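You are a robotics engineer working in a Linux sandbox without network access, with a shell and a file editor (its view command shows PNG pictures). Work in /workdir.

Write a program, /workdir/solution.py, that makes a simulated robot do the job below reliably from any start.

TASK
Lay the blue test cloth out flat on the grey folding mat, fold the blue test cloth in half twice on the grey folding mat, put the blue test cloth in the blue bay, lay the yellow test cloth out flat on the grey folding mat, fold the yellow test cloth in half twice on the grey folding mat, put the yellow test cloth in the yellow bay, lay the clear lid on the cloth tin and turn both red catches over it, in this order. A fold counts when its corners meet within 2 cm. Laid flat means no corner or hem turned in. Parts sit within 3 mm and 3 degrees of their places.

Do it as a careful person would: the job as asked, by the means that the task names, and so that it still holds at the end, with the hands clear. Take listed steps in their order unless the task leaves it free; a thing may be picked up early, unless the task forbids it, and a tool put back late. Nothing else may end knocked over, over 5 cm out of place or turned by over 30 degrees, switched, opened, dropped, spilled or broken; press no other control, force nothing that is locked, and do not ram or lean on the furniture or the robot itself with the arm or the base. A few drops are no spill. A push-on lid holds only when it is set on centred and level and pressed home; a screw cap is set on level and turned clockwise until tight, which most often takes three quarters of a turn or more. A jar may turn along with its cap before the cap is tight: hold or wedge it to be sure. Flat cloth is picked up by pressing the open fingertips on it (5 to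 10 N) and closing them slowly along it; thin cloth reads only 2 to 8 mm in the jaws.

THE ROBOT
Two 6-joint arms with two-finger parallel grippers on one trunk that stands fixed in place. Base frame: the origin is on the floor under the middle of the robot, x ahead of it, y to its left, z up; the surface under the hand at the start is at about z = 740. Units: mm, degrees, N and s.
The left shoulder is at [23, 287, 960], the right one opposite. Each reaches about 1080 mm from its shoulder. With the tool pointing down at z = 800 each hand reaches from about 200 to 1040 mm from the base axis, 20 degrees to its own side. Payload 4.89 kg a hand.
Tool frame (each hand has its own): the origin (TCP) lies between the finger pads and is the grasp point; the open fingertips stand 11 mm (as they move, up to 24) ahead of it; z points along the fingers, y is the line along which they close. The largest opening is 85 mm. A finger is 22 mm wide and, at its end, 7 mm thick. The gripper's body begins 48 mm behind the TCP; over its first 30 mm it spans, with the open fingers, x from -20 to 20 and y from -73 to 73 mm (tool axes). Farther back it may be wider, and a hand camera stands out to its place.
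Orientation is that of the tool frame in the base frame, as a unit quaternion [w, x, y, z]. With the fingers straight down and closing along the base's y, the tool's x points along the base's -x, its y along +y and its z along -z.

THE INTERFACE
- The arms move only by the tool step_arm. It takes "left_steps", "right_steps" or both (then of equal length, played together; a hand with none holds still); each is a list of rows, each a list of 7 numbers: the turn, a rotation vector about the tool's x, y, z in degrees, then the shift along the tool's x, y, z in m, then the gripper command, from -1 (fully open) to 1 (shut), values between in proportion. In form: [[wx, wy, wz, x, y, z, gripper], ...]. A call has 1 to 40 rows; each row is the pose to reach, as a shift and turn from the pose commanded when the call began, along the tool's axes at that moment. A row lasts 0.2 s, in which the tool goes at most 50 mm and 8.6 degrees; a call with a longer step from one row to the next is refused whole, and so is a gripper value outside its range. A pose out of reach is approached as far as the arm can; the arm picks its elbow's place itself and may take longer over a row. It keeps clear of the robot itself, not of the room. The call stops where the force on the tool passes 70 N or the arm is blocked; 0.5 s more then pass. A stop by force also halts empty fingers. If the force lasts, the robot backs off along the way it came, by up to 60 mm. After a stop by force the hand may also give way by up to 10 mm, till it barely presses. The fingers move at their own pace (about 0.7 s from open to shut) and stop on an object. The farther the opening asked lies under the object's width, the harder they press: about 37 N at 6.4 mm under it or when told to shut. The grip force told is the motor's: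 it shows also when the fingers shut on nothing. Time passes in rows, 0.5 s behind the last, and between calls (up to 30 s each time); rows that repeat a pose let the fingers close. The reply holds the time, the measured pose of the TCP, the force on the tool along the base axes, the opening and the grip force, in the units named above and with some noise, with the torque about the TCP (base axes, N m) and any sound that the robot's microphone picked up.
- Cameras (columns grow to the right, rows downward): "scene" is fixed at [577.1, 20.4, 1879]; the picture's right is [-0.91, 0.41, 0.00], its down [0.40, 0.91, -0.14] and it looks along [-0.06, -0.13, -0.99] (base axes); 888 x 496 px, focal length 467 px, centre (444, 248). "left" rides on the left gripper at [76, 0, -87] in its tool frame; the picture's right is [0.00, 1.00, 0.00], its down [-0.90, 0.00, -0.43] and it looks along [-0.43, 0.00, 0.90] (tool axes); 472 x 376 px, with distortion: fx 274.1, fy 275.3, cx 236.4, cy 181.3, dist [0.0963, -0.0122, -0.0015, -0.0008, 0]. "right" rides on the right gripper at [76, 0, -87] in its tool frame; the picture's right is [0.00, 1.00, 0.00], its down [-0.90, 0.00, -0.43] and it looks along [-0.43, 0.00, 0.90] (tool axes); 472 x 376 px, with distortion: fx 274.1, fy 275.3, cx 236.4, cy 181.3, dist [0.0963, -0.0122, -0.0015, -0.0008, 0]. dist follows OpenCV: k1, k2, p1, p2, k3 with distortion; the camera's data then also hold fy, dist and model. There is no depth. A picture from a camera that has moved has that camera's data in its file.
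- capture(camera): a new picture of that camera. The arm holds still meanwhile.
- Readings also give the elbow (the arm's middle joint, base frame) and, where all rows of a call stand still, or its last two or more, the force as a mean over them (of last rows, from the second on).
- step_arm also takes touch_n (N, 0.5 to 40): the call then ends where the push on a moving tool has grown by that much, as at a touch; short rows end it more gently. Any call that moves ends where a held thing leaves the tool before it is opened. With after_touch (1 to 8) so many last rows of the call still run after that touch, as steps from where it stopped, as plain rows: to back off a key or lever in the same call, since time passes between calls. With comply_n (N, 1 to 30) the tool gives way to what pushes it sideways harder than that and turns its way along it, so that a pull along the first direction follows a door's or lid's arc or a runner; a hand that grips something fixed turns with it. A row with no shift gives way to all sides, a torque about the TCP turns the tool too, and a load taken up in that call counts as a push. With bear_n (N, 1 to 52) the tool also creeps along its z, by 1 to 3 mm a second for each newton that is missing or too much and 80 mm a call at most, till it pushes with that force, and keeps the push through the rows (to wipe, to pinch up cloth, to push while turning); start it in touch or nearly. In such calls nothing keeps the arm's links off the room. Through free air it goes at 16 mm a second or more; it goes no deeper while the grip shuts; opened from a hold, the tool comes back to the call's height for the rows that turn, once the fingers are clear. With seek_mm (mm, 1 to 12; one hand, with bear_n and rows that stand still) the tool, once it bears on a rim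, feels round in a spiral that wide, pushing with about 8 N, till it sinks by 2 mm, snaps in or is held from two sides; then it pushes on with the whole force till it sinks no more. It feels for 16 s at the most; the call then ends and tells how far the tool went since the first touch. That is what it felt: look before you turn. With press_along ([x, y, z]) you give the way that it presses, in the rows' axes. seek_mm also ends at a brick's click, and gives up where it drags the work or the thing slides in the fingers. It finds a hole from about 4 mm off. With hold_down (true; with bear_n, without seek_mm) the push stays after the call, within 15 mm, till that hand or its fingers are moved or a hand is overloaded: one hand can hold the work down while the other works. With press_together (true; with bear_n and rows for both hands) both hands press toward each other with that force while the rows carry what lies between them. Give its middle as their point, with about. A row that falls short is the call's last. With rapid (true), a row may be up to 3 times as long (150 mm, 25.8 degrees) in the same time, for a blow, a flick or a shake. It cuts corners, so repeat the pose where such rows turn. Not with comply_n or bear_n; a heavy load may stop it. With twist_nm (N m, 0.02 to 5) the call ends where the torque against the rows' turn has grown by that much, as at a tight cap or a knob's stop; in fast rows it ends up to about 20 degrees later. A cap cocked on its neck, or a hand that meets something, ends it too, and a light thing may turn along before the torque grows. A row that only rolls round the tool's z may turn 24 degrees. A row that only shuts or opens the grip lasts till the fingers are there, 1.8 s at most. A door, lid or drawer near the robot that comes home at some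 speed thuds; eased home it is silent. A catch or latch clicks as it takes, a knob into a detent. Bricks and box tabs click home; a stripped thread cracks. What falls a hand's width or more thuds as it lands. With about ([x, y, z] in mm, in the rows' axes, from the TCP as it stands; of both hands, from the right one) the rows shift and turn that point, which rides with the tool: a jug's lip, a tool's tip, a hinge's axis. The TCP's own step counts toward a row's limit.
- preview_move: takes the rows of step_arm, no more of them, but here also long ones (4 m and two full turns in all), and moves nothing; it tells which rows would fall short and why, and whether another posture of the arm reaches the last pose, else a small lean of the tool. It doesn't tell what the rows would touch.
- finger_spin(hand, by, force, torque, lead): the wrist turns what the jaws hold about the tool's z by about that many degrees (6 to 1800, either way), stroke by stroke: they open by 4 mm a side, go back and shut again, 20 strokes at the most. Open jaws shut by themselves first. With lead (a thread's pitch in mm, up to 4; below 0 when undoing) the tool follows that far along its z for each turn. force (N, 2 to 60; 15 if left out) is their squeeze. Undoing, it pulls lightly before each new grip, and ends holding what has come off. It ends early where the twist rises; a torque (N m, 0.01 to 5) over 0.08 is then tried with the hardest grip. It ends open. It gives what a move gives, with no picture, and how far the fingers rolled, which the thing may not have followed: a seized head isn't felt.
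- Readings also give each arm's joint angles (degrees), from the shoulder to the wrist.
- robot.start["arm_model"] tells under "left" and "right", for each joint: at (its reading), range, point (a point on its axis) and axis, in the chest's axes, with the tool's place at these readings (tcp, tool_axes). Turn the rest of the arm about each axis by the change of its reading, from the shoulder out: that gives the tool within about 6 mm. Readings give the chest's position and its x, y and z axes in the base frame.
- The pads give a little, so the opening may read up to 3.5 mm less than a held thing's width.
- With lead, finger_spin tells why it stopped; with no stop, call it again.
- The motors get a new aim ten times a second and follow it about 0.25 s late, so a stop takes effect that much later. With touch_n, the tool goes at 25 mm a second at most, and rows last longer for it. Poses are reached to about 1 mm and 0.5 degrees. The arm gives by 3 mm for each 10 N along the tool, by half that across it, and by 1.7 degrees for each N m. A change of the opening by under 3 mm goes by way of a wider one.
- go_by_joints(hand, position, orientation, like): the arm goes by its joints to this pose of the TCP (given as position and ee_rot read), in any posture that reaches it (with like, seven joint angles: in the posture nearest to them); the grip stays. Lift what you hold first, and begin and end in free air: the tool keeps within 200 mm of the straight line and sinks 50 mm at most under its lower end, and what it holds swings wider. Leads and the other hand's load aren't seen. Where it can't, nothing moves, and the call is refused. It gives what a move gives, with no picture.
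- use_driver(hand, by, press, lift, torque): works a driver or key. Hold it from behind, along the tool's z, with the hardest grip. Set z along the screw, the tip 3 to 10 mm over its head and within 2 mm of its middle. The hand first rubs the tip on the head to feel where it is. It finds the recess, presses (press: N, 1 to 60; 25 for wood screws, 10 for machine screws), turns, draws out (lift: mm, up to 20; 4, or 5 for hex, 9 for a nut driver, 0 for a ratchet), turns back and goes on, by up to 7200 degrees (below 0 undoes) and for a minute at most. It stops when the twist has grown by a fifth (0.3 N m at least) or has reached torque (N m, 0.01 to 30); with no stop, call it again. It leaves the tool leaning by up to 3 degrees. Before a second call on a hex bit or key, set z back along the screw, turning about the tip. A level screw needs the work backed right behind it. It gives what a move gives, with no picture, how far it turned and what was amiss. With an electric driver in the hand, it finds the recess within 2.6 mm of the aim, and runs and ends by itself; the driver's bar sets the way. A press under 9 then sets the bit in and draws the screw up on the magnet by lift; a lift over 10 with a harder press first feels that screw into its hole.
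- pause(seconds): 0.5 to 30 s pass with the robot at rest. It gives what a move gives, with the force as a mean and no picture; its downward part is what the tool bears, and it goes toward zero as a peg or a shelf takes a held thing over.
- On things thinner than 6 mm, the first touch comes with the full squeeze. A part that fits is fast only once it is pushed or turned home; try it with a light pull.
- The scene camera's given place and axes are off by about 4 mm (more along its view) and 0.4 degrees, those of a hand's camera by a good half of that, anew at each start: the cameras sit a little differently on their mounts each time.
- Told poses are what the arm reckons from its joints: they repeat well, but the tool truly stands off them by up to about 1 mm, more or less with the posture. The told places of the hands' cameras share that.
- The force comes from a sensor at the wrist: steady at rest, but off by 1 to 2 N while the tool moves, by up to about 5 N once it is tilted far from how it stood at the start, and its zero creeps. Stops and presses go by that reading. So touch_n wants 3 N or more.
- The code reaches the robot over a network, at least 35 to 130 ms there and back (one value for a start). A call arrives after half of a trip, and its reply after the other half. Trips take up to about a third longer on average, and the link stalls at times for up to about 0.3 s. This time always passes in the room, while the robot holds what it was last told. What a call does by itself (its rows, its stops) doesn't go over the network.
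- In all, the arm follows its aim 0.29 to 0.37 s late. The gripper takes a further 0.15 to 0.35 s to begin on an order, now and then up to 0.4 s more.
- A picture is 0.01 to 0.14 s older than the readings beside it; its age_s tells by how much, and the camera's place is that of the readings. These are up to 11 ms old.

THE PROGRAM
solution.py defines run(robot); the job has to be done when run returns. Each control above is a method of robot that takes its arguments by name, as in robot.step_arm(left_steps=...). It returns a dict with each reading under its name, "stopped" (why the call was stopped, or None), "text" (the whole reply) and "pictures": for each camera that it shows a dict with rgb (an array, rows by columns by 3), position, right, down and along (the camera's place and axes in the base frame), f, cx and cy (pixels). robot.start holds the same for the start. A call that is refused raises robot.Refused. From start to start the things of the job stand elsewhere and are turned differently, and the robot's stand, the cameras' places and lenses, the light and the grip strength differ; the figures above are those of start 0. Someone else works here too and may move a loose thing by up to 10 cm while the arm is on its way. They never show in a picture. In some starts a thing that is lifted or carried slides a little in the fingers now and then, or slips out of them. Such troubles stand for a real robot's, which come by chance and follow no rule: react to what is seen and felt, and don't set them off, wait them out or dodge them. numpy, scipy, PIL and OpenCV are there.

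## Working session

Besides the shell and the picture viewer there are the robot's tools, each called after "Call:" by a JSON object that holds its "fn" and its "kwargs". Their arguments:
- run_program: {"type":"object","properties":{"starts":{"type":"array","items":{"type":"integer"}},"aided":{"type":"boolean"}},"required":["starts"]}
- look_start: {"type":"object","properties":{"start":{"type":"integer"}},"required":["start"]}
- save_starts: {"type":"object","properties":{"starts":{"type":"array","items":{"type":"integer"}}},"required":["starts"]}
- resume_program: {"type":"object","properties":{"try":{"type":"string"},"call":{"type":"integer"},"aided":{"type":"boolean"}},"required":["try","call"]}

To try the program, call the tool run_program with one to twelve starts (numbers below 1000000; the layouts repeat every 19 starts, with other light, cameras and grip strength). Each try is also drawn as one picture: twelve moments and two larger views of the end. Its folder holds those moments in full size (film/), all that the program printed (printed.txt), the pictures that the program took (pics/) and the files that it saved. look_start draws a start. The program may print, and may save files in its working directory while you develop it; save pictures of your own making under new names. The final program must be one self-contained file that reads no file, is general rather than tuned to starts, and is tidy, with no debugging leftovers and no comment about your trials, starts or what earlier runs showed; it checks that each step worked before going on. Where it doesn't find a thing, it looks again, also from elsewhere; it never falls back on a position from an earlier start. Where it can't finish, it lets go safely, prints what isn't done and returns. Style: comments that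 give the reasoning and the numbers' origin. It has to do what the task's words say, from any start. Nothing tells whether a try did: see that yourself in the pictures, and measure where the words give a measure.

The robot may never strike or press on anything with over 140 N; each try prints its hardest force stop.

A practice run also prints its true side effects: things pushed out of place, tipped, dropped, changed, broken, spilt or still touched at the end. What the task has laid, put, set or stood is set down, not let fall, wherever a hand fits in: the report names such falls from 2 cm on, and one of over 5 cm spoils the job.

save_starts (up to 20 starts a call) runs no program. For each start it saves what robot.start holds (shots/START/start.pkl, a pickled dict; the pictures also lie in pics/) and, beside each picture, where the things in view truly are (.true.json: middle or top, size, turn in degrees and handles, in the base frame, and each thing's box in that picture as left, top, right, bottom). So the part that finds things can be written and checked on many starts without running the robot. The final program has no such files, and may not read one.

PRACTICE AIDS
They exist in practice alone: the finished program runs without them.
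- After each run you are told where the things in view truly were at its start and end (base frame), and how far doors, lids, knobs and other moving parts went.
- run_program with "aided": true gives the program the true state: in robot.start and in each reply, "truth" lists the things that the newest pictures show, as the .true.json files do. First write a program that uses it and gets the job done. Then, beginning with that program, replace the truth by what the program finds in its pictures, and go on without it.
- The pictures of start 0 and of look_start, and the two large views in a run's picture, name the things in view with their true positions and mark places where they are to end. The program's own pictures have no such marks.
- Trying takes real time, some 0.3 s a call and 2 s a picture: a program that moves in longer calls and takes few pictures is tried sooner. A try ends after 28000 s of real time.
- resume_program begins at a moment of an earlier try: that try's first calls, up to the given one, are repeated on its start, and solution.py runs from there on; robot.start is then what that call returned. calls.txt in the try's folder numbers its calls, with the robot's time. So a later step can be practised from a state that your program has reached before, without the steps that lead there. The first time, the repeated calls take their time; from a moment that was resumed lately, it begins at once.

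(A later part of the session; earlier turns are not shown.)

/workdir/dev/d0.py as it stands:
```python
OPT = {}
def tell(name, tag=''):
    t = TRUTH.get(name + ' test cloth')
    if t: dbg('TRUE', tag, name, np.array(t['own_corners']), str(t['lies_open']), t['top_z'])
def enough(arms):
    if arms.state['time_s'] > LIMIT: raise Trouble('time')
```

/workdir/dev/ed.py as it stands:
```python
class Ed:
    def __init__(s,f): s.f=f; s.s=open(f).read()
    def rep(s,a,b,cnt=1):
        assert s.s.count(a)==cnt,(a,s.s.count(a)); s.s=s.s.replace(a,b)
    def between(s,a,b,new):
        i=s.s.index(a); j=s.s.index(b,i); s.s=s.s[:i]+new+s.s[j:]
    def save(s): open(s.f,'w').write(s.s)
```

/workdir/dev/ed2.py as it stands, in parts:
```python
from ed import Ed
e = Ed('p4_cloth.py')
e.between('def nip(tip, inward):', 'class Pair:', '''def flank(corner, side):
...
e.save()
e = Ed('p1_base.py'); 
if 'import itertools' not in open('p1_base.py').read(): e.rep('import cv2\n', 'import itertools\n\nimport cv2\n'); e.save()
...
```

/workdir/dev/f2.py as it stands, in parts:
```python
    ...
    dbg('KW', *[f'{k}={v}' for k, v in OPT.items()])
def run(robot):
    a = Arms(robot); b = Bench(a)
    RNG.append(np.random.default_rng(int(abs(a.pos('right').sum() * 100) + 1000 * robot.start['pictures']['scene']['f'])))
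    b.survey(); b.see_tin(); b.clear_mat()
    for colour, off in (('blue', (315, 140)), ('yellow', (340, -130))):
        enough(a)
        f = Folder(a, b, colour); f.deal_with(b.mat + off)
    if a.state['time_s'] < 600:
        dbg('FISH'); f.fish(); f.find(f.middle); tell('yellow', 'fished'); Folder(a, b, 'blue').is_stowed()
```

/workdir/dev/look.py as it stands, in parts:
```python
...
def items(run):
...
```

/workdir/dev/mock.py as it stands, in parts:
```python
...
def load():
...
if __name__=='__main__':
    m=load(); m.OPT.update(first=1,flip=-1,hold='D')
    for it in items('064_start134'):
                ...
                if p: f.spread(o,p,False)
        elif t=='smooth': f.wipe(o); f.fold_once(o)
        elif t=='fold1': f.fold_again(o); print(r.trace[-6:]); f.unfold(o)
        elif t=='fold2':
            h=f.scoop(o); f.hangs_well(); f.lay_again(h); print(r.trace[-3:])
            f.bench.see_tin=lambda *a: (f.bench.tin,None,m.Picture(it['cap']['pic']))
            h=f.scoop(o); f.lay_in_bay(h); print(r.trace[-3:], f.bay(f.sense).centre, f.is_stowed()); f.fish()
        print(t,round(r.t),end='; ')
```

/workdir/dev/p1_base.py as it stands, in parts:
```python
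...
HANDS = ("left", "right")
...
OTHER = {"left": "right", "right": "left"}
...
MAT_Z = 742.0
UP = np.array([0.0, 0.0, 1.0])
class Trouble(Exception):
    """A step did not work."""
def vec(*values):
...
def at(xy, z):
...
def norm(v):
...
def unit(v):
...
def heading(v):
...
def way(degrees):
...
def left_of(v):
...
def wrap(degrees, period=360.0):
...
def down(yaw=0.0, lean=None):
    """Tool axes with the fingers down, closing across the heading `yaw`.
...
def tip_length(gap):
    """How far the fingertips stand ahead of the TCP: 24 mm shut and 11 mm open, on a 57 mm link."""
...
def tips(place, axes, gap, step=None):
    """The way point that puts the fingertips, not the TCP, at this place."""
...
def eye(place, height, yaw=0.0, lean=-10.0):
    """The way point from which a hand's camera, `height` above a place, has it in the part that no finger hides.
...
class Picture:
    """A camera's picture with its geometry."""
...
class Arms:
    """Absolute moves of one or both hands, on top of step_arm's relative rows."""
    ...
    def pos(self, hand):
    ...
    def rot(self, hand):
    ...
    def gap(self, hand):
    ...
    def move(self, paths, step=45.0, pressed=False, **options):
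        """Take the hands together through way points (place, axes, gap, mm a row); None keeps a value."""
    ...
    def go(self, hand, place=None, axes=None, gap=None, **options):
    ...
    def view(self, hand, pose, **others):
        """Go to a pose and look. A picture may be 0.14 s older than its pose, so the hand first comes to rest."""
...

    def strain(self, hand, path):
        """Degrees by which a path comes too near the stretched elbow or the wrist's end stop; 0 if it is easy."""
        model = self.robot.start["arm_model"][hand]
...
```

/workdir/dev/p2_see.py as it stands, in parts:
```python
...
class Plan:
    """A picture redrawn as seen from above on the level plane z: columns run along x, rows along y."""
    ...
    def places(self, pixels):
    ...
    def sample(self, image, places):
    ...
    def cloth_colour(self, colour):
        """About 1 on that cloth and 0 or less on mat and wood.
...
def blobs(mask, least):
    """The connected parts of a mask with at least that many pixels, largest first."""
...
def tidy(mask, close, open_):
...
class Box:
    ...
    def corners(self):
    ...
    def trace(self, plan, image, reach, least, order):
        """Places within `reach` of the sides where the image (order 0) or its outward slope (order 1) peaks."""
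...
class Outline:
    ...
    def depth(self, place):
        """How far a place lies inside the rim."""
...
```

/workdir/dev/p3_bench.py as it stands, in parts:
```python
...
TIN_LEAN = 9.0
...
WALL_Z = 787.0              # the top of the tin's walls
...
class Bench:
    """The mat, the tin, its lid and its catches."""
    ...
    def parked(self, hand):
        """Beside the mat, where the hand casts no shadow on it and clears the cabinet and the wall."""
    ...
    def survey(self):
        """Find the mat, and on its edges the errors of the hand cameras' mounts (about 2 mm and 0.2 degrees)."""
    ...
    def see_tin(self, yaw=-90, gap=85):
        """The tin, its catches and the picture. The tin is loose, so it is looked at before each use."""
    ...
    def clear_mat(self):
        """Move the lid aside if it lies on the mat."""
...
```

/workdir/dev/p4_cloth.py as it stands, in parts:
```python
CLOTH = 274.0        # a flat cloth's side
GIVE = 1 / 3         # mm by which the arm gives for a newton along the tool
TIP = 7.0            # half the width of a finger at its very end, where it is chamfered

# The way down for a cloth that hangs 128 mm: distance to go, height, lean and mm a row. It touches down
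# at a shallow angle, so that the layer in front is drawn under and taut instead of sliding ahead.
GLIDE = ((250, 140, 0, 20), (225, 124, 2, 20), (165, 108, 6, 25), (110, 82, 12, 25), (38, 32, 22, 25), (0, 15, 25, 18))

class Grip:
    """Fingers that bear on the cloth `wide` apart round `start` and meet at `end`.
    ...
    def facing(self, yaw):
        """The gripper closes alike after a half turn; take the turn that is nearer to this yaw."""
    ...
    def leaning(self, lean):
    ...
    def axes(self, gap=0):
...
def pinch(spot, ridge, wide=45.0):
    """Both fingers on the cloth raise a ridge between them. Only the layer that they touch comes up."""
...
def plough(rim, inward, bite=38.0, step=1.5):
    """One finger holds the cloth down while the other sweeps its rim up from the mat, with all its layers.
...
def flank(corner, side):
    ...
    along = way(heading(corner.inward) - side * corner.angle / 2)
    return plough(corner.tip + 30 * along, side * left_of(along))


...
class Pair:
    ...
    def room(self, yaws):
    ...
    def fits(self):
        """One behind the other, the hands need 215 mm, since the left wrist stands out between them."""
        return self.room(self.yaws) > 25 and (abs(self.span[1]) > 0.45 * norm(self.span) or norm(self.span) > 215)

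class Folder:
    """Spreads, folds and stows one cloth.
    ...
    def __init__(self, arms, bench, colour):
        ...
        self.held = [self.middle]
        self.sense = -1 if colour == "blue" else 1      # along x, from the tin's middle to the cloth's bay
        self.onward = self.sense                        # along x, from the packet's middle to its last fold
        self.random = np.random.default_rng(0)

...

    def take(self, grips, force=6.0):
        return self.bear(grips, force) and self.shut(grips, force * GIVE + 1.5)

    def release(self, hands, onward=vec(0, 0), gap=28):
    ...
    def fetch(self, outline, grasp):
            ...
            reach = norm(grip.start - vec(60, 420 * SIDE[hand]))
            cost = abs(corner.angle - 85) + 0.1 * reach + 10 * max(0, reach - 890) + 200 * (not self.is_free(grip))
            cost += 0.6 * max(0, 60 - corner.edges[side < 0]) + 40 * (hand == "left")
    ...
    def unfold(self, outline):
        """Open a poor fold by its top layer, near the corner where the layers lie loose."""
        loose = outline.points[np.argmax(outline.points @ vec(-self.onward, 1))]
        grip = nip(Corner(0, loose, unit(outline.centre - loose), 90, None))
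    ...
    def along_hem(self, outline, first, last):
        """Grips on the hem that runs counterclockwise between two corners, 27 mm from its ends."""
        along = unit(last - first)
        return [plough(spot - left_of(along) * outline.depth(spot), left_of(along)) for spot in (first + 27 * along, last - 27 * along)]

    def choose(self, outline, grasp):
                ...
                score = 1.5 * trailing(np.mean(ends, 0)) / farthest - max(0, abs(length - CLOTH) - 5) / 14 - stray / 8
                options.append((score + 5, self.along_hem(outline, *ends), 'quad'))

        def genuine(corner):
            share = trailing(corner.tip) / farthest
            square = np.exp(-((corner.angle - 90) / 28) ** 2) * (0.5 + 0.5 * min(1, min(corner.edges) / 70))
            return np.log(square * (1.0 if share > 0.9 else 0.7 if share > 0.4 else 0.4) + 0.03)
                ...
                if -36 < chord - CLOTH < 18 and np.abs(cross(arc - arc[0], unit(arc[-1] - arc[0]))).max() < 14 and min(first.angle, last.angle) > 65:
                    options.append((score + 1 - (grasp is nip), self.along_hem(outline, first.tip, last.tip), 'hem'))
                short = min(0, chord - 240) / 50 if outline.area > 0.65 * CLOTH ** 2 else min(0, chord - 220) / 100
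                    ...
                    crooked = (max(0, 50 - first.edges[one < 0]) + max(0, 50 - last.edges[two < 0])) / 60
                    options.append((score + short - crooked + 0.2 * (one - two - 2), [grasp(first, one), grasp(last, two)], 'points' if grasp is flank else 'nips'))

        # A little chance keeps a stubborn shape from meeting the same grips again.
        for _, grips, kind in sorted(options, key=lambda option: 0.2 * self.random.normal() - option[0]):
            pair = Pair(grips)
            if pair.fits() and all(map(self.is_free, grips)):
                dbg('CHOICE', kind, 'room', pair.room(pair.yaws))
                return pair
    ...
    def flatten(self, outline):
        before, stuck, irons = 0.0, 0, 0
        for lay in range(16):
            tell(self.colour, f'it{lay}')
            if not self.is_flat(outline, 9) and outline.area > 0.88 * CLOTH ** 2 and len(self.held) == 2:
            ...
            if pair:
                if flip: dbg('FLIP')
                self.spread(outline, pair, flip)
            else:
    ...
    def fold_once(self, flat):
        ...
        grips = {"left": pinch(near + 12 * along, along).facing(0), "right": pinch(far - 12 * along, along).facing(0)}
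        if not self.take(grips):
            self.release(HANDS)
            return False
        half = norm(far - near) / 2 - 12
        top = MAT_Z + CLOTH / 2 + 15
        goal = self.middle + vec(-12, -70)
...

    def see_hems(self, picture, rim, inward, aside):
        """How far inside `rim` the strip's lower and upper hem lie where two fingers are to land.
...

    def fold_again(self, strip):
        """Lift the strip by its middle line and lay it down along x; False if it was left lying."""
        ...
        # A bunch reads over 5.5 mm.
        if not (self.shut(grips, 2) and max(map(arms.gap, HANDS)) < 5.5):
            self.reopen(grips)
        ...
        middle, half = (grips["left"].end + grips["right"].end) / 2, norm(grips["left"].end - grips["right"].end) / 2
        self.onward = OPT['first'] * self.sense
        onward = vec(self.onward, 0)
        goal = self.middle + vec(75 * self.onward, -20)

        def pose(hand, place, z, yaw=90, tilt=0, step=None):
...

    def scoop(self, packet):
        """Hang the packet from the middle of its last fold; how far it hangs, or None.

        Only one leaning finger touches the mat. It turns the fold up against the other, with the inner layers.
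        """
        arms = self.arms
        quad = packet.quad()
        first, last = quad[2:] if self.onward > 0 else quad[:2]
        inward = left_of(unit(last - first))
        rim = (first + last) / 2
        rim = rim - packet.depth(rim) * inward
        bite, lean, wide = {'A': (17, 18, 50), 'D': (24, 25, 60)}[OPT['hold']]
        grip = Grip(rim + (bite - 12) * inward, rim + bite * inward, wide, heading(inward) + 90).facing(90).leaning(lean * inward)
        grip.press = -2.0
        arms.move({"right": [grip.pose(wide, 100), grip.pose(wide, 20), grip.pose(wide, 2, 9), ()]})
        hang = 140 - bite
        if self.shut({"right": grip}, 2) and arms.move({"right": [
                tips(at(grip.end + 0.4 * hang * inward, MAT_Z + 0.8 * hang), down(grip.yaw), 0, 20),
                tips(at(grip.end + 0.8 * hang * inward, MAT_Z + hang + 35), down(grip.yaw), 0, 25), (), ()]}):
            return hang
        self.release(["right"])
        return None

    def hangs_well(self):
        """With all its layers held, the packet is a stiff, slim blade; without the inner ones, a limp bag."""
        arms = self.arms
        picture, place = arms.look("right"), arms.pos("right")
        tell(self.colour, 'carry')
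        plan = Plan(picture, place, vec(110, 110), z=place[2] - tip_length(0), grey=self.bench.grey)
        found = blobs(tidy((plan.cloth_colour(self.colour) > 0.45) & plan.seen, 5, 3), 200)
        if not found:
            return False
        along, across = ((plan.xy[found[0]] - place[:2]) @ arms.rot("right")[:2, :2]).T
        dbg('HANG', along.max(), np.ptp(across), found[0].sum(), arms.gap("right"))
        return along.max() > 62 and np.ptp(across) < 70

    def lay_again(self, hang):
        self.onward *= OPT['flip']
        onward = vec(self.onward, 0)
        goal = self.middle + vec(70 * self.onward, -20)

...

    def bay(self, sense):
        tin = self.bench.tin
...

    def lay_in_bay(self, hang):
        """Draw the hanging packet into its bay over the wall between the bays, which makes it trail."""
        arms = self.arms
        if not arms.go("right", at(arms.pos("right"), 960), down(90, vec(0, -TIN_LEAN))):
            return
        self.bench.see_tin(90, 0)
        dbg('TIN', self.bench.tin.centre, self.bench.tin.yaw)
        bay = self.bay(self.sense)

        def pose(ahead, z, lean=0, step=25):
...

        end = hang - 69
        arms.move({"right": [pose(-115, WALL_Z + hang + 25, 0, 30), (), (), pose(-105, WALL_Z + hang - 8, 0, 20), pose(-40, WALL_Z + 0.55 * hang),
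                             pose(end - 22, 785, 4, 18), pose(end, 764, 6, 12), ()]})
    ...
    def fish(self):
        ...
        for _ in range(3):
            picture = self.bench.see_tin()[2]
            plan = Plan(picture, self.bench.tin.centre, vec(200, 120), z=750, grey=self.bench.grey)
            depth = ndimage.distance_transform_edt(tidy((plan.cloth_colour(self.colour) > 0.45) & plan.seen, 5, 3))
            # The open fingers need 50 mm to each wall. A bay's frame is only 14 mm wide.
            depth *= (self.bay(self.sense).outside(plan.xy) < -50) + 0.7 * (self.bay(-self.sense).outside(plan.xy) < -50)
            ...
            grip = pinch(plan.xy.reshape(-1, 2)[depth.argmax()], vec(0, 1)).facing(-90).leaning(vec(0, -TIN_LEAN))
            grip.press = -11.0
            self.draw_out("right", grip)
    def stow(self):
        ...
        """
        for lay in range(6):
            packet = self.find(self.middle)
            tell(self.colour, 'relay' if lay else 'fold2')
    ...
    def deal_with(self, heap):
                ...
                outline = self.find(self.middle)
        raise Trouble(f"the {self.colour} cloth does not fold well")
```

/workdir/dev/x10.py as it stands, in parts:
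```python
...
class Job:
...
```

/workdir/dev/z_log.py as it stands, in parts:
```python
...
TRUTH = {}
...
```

```bash
cd /workdir/dev; cp p4_cloth.py p4_065.py; cp p1_base.py p1_065.py; cp p3_bench.py p3_065.py; cat > e66.py <<'EOF'
from ed import Ed
e=Ed('p1_base.py')
i=e.s.index("\n    def strain(self"); e.s=e.s[:i]; e.save()

e=Ed('p4_cloth.py')
e.rep('''TIP = 7.0            # half the width of a finger at its very end, where it is chamfered
''','''TIP = 7.0            # half the width of a finger at its very end, where it is chamfered
PACKET = 140.0       # a twice folded cloth's side
SCOOP = 24.0         # how much of the packet the fingers take when they carry it
HANG = PACKET - SCOOP
''')
e.rep('''    return plough(corner.tip + 30 * along, side * left_of(along))
''','''    # A sharp tip is 45 mm wide, enough for the bite, only farther back.
    back = np.clip(45 / np.tan(np.radians(np.clip(corner.angle, 20, 80))), 30, 55)
    return plough(corner.tip + back * along, side * left_of(along))
''')
e.rep("self.room(self.yaws) > 25 and","self.room(self.yaws) > 30 and")
e.rep('''        self.sense = -1 if colour == "blue" else 1      # along x, from the tin's middle to the cloth's bay
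        self.onward = self.sense                        # along x, from the packet's middle to its last fold
''','''        # Along x, from the tin's middle to the cloth's bay. The last fold is made to face that way too.
        self.sense = -1 if colour == "blue" else 1
        self.onward = vec(self.sense, 0)
''')
e.rep('''    def take(self, grips, force=6.0):
        return self.bear(grips, force) and self.shut(grips, force * GIVE + 1.5)
''','''    def take(self, grips, force=6.0, above=80):
        return self.bear(grips, force, above) and self.shut(grips, force * GIVE + 1.5)

    def take_again(self, grips):
        """A hand that came up empty pinches again, 4 mm nearer to the other one, which keeps its hold."""
        for hand in HANDS:
            if self.holds([OTHER[hand]]) and not self.holds([hand]):
                old = grips[hand]
                spot = old.end + 4 * unit(grips[OTHER[hand]].end - old.end)
                grips[hand] = pinch(spot, way(old.yaw), 32).facing(old.yaw).leaning(old.lean)
                dbg('AGAIN', hand)
                self.take({hand: grips[hand]}, above=20)
        return self.holds(HANDS)
''')
e.rep("cost = abs(corner.angle - 85) + 0.1 * reach","cost = max(0, corner.angle - 85) + 0.1 * reach")
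e.rep("vec(-self.onward, 1))]","vec(-self.sense, 1))]")
e.rep('''        """Grips on the hem that runs counterclockwise between two corners, 27 mm from its ends."""
        along = unit(last - first)
        return [plough(spot - left_of(along) * outline.depth(spot), left_of(along)) for spot in (first + 27 * along, last - 27 * along)]
''','''        """Grips on the hem that runs counterclockwise between two corners, 27 mm from its ends if the hands have room."""
        along = unit(last - first)
        inset = along * (27 if abs(along[1]) > 0.45 else np.clip((norm(last - first) - 222) / 2, 14, 27))
        return [plough(spot - left_of(along) * outline.depth(spot), left_of(along)) for spot in (first + inset, last - inset)]
''')
e.rep("self.along_hem(outline, *ends), 'quad'))","self.along_hem(outline, *ends)))")
e.rep("self.along_hem(outline, first.tip, last.tip), 'hem'))","self.along_hem(outline, first.tip, last.tip)))")
e.rep(", [grasp(first, one), grasp(last, two)], 'points' if grasp is flank else 'nips'))",", [grasp(first, one), grasp(last, two)]))")
e.rep("for _, grips, kind in sorted(","for _, grips in sorted(")
e.rep("dbg('CHOICE', kind, 'room', pair.room(pair.yaws))","dbg('CHOICE', 'nips' if grips[0].press < 0 else 'hem' if abs(wrap(grips[0].yaw - grips[1].yaw, 180)) < 0.01 else 'points', 'room', pair.room(pair.yaws))")
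e.rep('''            share = trailing(corner.tip) / farthest
            square = np.exp(-((corner.angle - 90) / 28) ** 2) *''','''            """Folds make blunt points; square and sharp ones with long edges are mostly true corners."""
            share = trailing(corner.tip) / farthest
            square = np.exp(-(max(0, corner.angle - 90) / 28) ** 2) *''')
e.rep("for lay in range(16):\n            tell(self.colour, f'it{lay}')","for _ in range(40):\n            tell(self.colour, f'it{_}')")
e.rep("                if flip: dbg('FLIP')\n","                dbg('FLIP' if flip else 'SAME')\n")

e.between("        if not self.take(grips):\n            self.release(HANDS)\n            return False\n        half = norm(far - near)","        top = MAT_Z + CLOTH / 2 + 15",
'''        if not (self.take(grips) or self.take_again(grips)):
            self.release(HANDS)
            return False
        near, far = grips["left"].end, grips["right"].end
        half = norm(far - near) / 2
''')

e.between("    def see_hems(self","    def fold_again(self",'''    def see_hem(self, picture, rim, inward, aside):
        """How far inside `rim` the strip's lower hem lies, at the deeper of two places this far to its sides."""
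        plan = Plan(picture, rim, vec(70, 70), z=MAT_Z + 1.2, mm=0.5, grey=self.bench.grey)
        depths = np.arange(-20, 40, 0.5)
        found = []
        for finger in (-aside, aside):
            lines = rim + np.outer(finger + np.arange(-6, 7), left_of(inward))[:, None] + np.outer(depths, inward)
            cloth = plan.sample(plan.cloth_colour(self.colour), lines).mean(0)
            found.append(depths[np.argmax(cloth > (cloth[:10].mean() + cloth[-20:].mean()) / 2)])
            dbg('HEM', found[-1])
        return max(found)

    def land_on_hem(self, rim, inward, crease):
        """Set the left hand's fingers on the lower layer of the strip's open side; their grip, or None.

        A pinch takes only the layer that it touches and those on it. So, while the right hand holds the crease,
        the fingertips' inner edges draw the top layer back, and they rock over onto their outer edges,
        4.5 mm inside the lower hem. If that hem comes along, the fingers land afresh at other places.
        """
        arms = self.arms

        def edge_at(depth, lean):
            grip.start = grip.end = rim + (depth + TIP * np.cos(np.radians(lean))) * inward
            return grip.leaning(lean * inward).pose(grip.wide, -grip.press, 4)

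        if not self.bear({"right": crease}, 6.0, 25):
            return None
        for wide, drag in ((45, 9), (56, 13), (38, 9)):
            grip = pinch(rim, inward, wide).facing(-90)
            edge_at(5, 15)
            arms.go("left", arms.pos("left") + 8 * UP)
            hem = self.see_hem(arms.view("left", grip.pose(wide, 14)), rim, inward, wide / 2 + 2)
            tell(self.colour, 'hover')
            grip.press, depth = -1.0, hem + 4.5
            edge_at(depth - drag, -6)
            if not self.bear({"left": grip}, 3.5, 14):
                return None
            arms.move({"left": [edge_at(depth - drag, -6), edge_at(depth, -6), (), ()]}, pressed=True)
            moved = self.see_hem(arms.look("left"), rim, inward, wide / 2 - 10) - hem
            dbg('BARE', moved)
            if moved < 3.2:
                break
        depth += np.clip(moved, 0, 6) * (moved > 1.2)
        way_points = [edge_at(depth, -6), edge_at(depth, 0)]
        # On their outer edges the fingers press harder, for the pinch.
        grip.press += 2.0
        arms.move({"left": way_points + [edge_at(depth, 25), (), ()]}, pressed=True)
        self.feel("left", grip, 6.0)
        return grip

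''')
e.rep('''        if not (self.shut(grips, 2) and max(map(arms.gap, HANDS)) < 5.5):''','''        if not ((self.shut(grips, 2) or self.take_again(grips)) and max(map(arms.gap, HANDS)) < 5.5):''')
e.rep('''        self.onward = OPT['first'] * self.sense
        onward = vec(self.onward, 0)
        goal = self.middle + vec(75 * self.onward, -20)
''','''        onward = self.onward
        goal = self.middle + 75 * onward + vec(0, -20)
''')
e.between("    def scoop(self","    def bay(self",'''    def scoop(self, packet):
        """Hang the packet from the middle of its last fold; False if it was left lying.

        Only one leaning finger touches the mat. It turns the fold up against the other, with the inner layers.
        """
        arms = self.arms
        quad = packet.quad()
        first, last = quad[2:] if self.sense > 0 else quad[:2]
        inward = left_of(unit(last - first))
        rim = (first + last) / 2
        rim = rim - packet.depth(rim) * inward
        grip = Grip(rim + (SCOOP - 12) * inward, rim + SCOOP * inward, 60, heading(inward) + 90).facing(90).leaning(25 * inward)
        grip.press = -2.0
        if (arms.move({"right": [grip.pose(grip.wide, 100), grip.pose(grip.wide, 20), grip.pose(grip.wide, 2, 9), ()]})
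                and self.shut({"right": grip}, 2)
                and arms.move({"right": [tips(at(grip.end + 0.4 * HANG * inward, MAT_Z + 0.8 * HANG), down(grip.yaw), 0, 20),
                                         tips(at(grip.end + 0.8 * HANG * inward, MAT_Z + HANG + 35), down(grip.yaw), 0, 25), (), ()]})):
            return True
        self.release(["right"])
        return False

    def hangs_well(self):
        """With all its layers held, the packet is a stiff blade under 33 mm thick; without the inner ones, a limp bag."""
        arms = self.arms
        picture, place = arms.look("right"), arms.pos("right")
        tell(self.colour, 'carry')
        plan = Plan(picture, place, vec(110, 110), z=place[2] - tip_length(0), grey=self.bench.grey)
        found = blobs(tidy((plan.cloth_colour(self.colour) > 0.45) & plan.seen, 5, 3), 200)
        dbg('HANG', 0, np.ptp(plan.xy[np.any(found, 0)] @ arms.rot("right")[:2, 1]) if found else -1, 0, arms.gap("right"))
        return bool(found) and np.ptp(plan.xy[np.any(found, 0)] @ arms.rot("right")[:2, 1]) < 33

    def lay_again(self):
        goal = self.middle + 70 * self.onward + vec(0, -20)

        def pose(to_go, z, tilt, step):
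            return tips(at(goal - to_go * self.onward, MAT_Z + z), down(90, -self.onward * tilt), 0, step)

        glide = [pose(to_go, z + (HANG - 128) * (z - 15) / 115, tilt, step) for to_go, z, tilt, step in GLIDE]
        self.arms.move({"right": [pose(235, HANG + 25, 0, 30), (), ()] + glide})
        self.release(["right"], 0.5 * self.onward, 24)

''')
e.rep("def lay_in_bay(self, hang):","def lay_in_bay(self):")
e.rep('''        if not arms.go("right", at(arms.pos("right"), 960), down(90, vec(0, -TIN_LEAN))):
            return
''','''        if not arms.go("right", at(arms.pos("right"), 960), down(90, vec(0, -TIN_LEAN))):
            return self.lay_again()
''')
e.rep('''        end = hang - 69
        arms.move({"right": [pose(-115, WALL_Z + hang + 25, 0, 30), (), (), pose(-105, WALL_Z + hang - 8, 0, 20), pose(-40, WALL_Z + 0.55 * hang),''',
'''        end = HANG - PACKET / 2 + 1
        arms.move({"right": [pose(-115, WALL_Z + HANG + 25, 0, 30), (), (), pose(-105, WALL_Z + HANG - 8, 0, 20), pose(-40, WALL_Z + 0.55 * HANG),''')
e.rep('''        bay = self.bay(self.sense)
        picture = self.arms.view("right", eye(at(bay.centre, 744), 230''','''        self.bench.see_tin()
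        bay = self.bay(self.sense)
        picture = self.arms.view("right", eye(at(bay.centre, 744), 230''')
e.rep('''            depth = ndimage.distance_transform_edt(tidy((plan.cloth_colour(self.colour) > 0.45) & plan.seen, 5, 3))
''','''            depth = ndimage.distance_transform_edt((ndimage.gaussian_filter(plan.cloth_colour(self.colour), 1.5) > 0.45) & plan.seen)
''')
e.rep("grip.press = -11.0","grip.press = -5.0")
e.between("        for lay in range(6):\n            packet","        raise Trouble(f\"the {self.colour} cloth does not fold well\")",'''        squared = False
        for _ in range(7):
            packet = self.find(self.middle)
            tell(self.colour, 'relay' if _ else 'fold2')
            if not 0.2 < packet.area / CLOTH ** 2 < 0.29:
                break
            ready = self.is_folded(packet, vec(PACKET, PACKET)) and squared
            squared = False
            if not self.scoop(packet):
                continue
            squared = self.hangs_well()
            if ready and squared:
                self.lay_in_bay()
                if self.is_stowed():
                    return True
                self.fish()
                break
            self.lay_again()
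        return False

    def deal_with(self, heap):
        """Lay the cloth flat, fold it and stow it; begin again with a fold that is not true."""
        outline = self.find(heap)
        for _ in range(8):
            if self.fold_twice(self.flatten(outline)) and self.stow():
                return
            dbg('REDO')
            enough(self.arms)
            outline = self.find(self.middle)
            if outline.area < 0.6 * CLOTH ** 2 and len(self.held) == 2:
                self.unfold(outline)
                outline = self.find(self.middle)
''')
e.save()

e=Ed('p3_bench.py')
e.s+='''
    def withdraw(self):
        """Set down on the mat whatever the hands still hold, open them and take them out of the way."""
        arms = self.arms
        full = [h for h in HANDS if arms.order[h] == 0 and arms.gap(h) > 1]
        if full:
            shift = self.mat - np.mean([arms.pos(h)[:2] for h in full], 0)
            arms.move({h: [(at(arms.pos(h), 950),), (at(arms.pos(h)[:2] + shift, 950),)] for h in full})
            arms.move({h: [(at(arms.pos(h), MAT_Z + 30), None, None, 5)] for h in full}, touch_n=5)
        arms.move({h: [(None, None, 85), (at(arms.pos(h), max(arms.pos(h)[2], 900)),), self.parked(h)] for h in HANDS})
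'''
e.save()
open('p5_run.py','w').write('''

def run(robot):
    arms = Arms(robot)
    bench = Bench(arms)

    def prepare():
        bench.survey()
        bench.see_tin()
        bench.clear_mat()

    def cloth(colour, heap):
        """The heaps lie behind the mat; `heap` is only where the search begins."""
        return lambda: Folder(arms, bench, colour).deal_with(bench.mat + heap)

    todo = [("find and clear the mat", prepare),
            ("lay out, fold and stow the blue cloth", cloth("blue", vec(315, 140))),
            ("lay out, fold and stow the yellow cloth", cloth("yellow", vec(340, -130))),
            ("lay the lid on the tin", bench.lay_lid),
            ("turn both catches", bench.turn_catches)]
    try:
        while todo:
            todo[0][1]()
            print("Done:", todo.pop(0)[0])
    except (Trouble, robot.Refused) as trouble:
        print(f"Stopped, since {trouble}. Not done:", "; ".join(name for name, _ in todo))
    if bench.mat is not None:
        bench.withdraw()
''')
open('d0.py','w').write('''
LIMIT = 820
def tell(name, tag=''):
    t = TRUTH.get(name + ' test cloth')
    if t: dbg('TRUE', tag, name, np.array(t['own_corners']), str(t['lies_open']), t['top_z'])
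def enough(arms):
    if arms.state['time_s'] > LIMIT: raise Trouble('time')
''')
EOF
python3 e66.py && ./mk.sh p1_base.py p2_see.py p3_bench.py p4_cloth.py p5_run.py d0.py && cat look.py | head -40
```

```text
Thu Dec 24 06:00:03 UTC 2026
# usage: look.py RUN tagregex [half] [s] [cols] : the capture just before each TRUE line that matches
from u import *
from an import parse
import sys,re,os
def bright(im):
    im=im.astype(np.float32); return np.clip(255*(im/np.percentile(im,98))**0.8*0.85,0,255).astype(np.uint8).copy()
def items(run):
    for d in rundirs(run):
        cs={c['n']:c for c in caps(d)}; n=None; choice=''
        for l in open(d+'/log.txt'):
            m=re.match(r'\[(\d+) .*capture',l)
            if m: n=int(m.group(1))
            if l.startswith('CHOICE'): choice=l
            if l.startswith('TRUE') and n in cs:
                w=l.split(); c,op=parse(l)
                yield dict(start=d.split('start')[1],n=n,tag=w[1],colour=w[2],c=c,op=op,cap=cs[n],choice=choice,dir=d)
def view(it,half=170,s=1.2,label=''):
    return bright(clothview(it['cap'],it['colour'],half=half,s=s,label=f"{it['start']}{it['colour'][0]} {it['n']} {it['tag']} {it['op']} "+label))
def rawview(it): 
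    im=bright(it['cap']['pic']['rgb'][:,:,::-1]); cv2.putText(im,f"{it['start']}{it['colour'][0]} {it['n']} {it['tag']}",(4,14),0,.5,(0,0,255),1)
    for k,p in enumerate(project(it['cap']['pic'],it['c'])): cv2.circle(im,tuple(map(int,p)),2,(0,0,255),-1); cv2.putText(im,str(k),tuple(map(int,p)),0,.4,(255,255,255))
    return im
def save(ims,n): cv2.imwrite('v/s.jpg',tile(ims,n),[1,85]); print(len(ims))
```

```bash
cd /workdir/dev; python3 - <<'EOF'
from ed import Ed
e=Ed('mock.py')
e.rep("m=load(); m.OPT.update(first=1,flip=-1,hold='D')","m=load()")
e.rep("h=f.scoop(o); f.hangs_well(); f.lay_again(h); print(r.trace[-3:])","f.scoop(o); f.hangs_well(); f.lay_again(); print(r.trace[-3:])")
e.rep("h=f.scoop(o); f.lay_in_bay(h); print(","f.scoop(o); f.bench.withdraw(); print(r.trace[-8:]); f.scoop(o); f.lay_in_bay(); print(")
e.rep("elif t=='smooth': f.wipe(o); f.fold_once(o)","elif t=='smooth':\n            f.wipe(o); f.fold_once(o); g={'left':m.pinch(m.vec(400,-100),m.vec(1,0)).facing(0),'right':m.pinch(m.vec(650,-100),m.vec(1,0)).facing(0)}; r.st['left_finger_gap']=0; r.st['right_finger_gap']=2; f.arms.state.update(r.st); print(f.take_again(g))")
e.save()
EOF
python3 mock.py; cat > t52.py <<'EOF'
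import mock,sys,numpy as np
from look import items
from scipy.spatial.transform import Rotation as R
m=mock.load()
for it in items(sys.argv[1]):
    if it['tag']!='carry': continue
    st=it['cap']['state']; pic=m.Picture(it['cap']['pic']); place=np.array(st['right_position']); w,x,y,z=st['right_ee_rot']; r=R.from_quat([x,y,z,w]).as_matrix()
    plan=m.Plan(pic,place,m.vec(110,110),z=place[2]-m.tip_length(0))
    found=m.blobs(m.tidy((plan.cloth_colour(it['colour'])>0.45)&plan.seen,5,3),200)
    print(it['start'],it['colour'][0],it['n'],len(found),round(np.ptp(plan.xy[found[0]]@r[:2,1])),round(np.ptp(plan.xy[np.any(found,0)]@r[:2,1])),end=' | ')
EOF
python3 t52.py 065
```

```text
it0 37; it1 45; it2 50; it3 48; it4 49; True
smooth 32; iron 2; it5 46; True
smooth 31; [('left', [585.0, -33.0, 787.0]), ('right', [584.0, -164.0, 787.0]), ('left', [510.0, -31.0, 777.0]), ('right', [510.0, -161.0, 779.0]), ('left', [495.0, -31.0, 847.0]), ('right', [495.0, -161.0, 849.0])]
fold1 49; [('right', [676.0, -197.0, 918.0]), ('right', [515.0, -100.0, 779.0]), ('right', [500.0, -100.0, 849.0])]
[('right', [564.0, -200.0, 776.0]), ('right', [573.0, -200.0, 770.0]), ('right', [573.0, -200.0, 788.0]), ('right', [676.0, -197.0, 918.0]), ('right', [595.0, -82.0, 950.0]), ('right', [595.0, -82.0, 772.0]), ('left', [475.0, 258.0, 1020.0]), ('right', [535.0, -362.0, 1020.0])]
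[('right', [676.0, -197.0, 960.0]), ('right', [506.0, -430.0, 788.0]), ('right', [506.0, -400.0, 918.0])] [ 550. -442.] False
fold2 67; it0 37; it1 49; it2 46; it3 46; True
smooth 32; [('left', [584.0, -33.0, 787.0]), ('right', [584.0, -164.0, 787.0]), ('left', [680.0, -30.0, 777.0]), ('right', [680.0, -161.0, 779.0]), ('left', [695.0, -30.0, 847.0]), ('right', [695.0, -161.0, 849.0])]
fold1 46; [('right', [514.0, -195.0, 918.0]), ('right', [675.0, -100.0, 779.0]), ('right', [690.0, -100.0, 849.0])]
[('right', [627.0, -197.0, 776.0]), ('right', [617.0, -197.0, 770.0]), ('right', [617.0, -197.0, 788.0]), ('right', [514.0, -195.0, 918.0]), ('right', [595.0, -82.0, 950.0]), ('right', [595.0, -82.0, 772.0]), ('left', [475.0, 258.0, 1020.0]), ('right', [535.0, -362.0, 1020.0])]
[('right', [514.0, -195.0, 960.0]), ('right', [774.0, -430.0, 788.0]), ('right', [774.0, -400.0, 918.0])] [ 730. -442.] False
fold2 66; Traceback (most recent call last):
  File "/workdir/dev/t52.py", line 7, in <module>
    st=it['cap']['state']; pic=m.Picture(it['cap']['pic']); place=np.array(st['right_position']); w,x,y,z=st['right_ee_rot']; r=R.from_quat([x,y,z,w]).as_matrix()
                                                                           ~~^^^^^^^^^^^^^^^^^^
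KeyError: 'right_position'
```

```bash
cd /workdir/dev; cat > t52.py <<'EOF'
import mock,sys,numpy as np
from look import items
m=mock.load()
for it in items(sys.argv[1]):
    if it['tag']!='carry': continue
    pic=m.Picture(it['cap']['pic']); r=pic.axes.T@np.array([[0,1,0],[-0.9,0,-0.43],[-0.43,0,0.9]]); place=pic.position-r@[76,0,-87]
    plan=m.Plan(pic,place,m.vec(110,110),z=place[2]-m.tip_length(0))
    found=m.blobs(m.tidy((plan.cloth_colour(it['colour'])>0.45)&plan.seen,5,3),200)
    print(it['start'],it['colour'][0],it['n'],len(found),round(np.ptp(plan.xy[found[0]]@r[:2,1])),round(np.ptp(plan.xy[np.any(found,0)]@r[:2,1])),end=' | ')
EOF
python3 t52.py 065
```

```text
144 b 106 1 32 32 | 144 b 115 1 16 16 | 144 b 124 1 28 28 | 144 b 133 1 21 21 | 144 y 224 2 36 36 | 144 y 233 1 42 42 | 144 y 242 1 41 41 | 144 y 251 2 44 44 | 145 b 112 2 32 32 | 145 b 121 2 24 24 | 145 b 130 2 18 18 | 145 b 139 2 24 24 | 145 y 229 2 63 63 | 145 y 238 2 29 29 | 145 y 247 2 16 16 | 145 y 256 2 17 17 | 146 b 104 2 25 25 | 146 b 113 2 21 21 | 146 b 122 2 17 19 | 146 b 131 2 18 18 | 148 b 86 1 11 11 | 148 b 95 2 10 10 | 148 b 104 2 6 9 | 148 b 113 2 7 8 | 149 b 82 1 36 36 | 149 b 91 1 17 17 | 149 b 100 1 14 14 | 149 b 109 2 19 19 | 149 y 174 1 29 29 | 149 y 183 1 32 32 | 149 y 192 1 22 22 | 149 y 201 2 15 18 | 150 b 164 1 49 49 | 150 b 173 1 31 31 | 150 b 182 2 19 24 | 150 b 191 2 23 25 | 152 b 103 1 39 39 | 152 b 112 1 29 29 | 152 b 121 1 22 22 | 152 b 130 2 19 19 | 153 b 172 1 47 47 | 153 b 251 1 35 35 | 153 b 260 1 46 46 | 154 b 202 1 22 22 | 154 b 211 1 20 20 | 154 b 220 1 13 13 | 154 b 229 1 16 16 | 
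```

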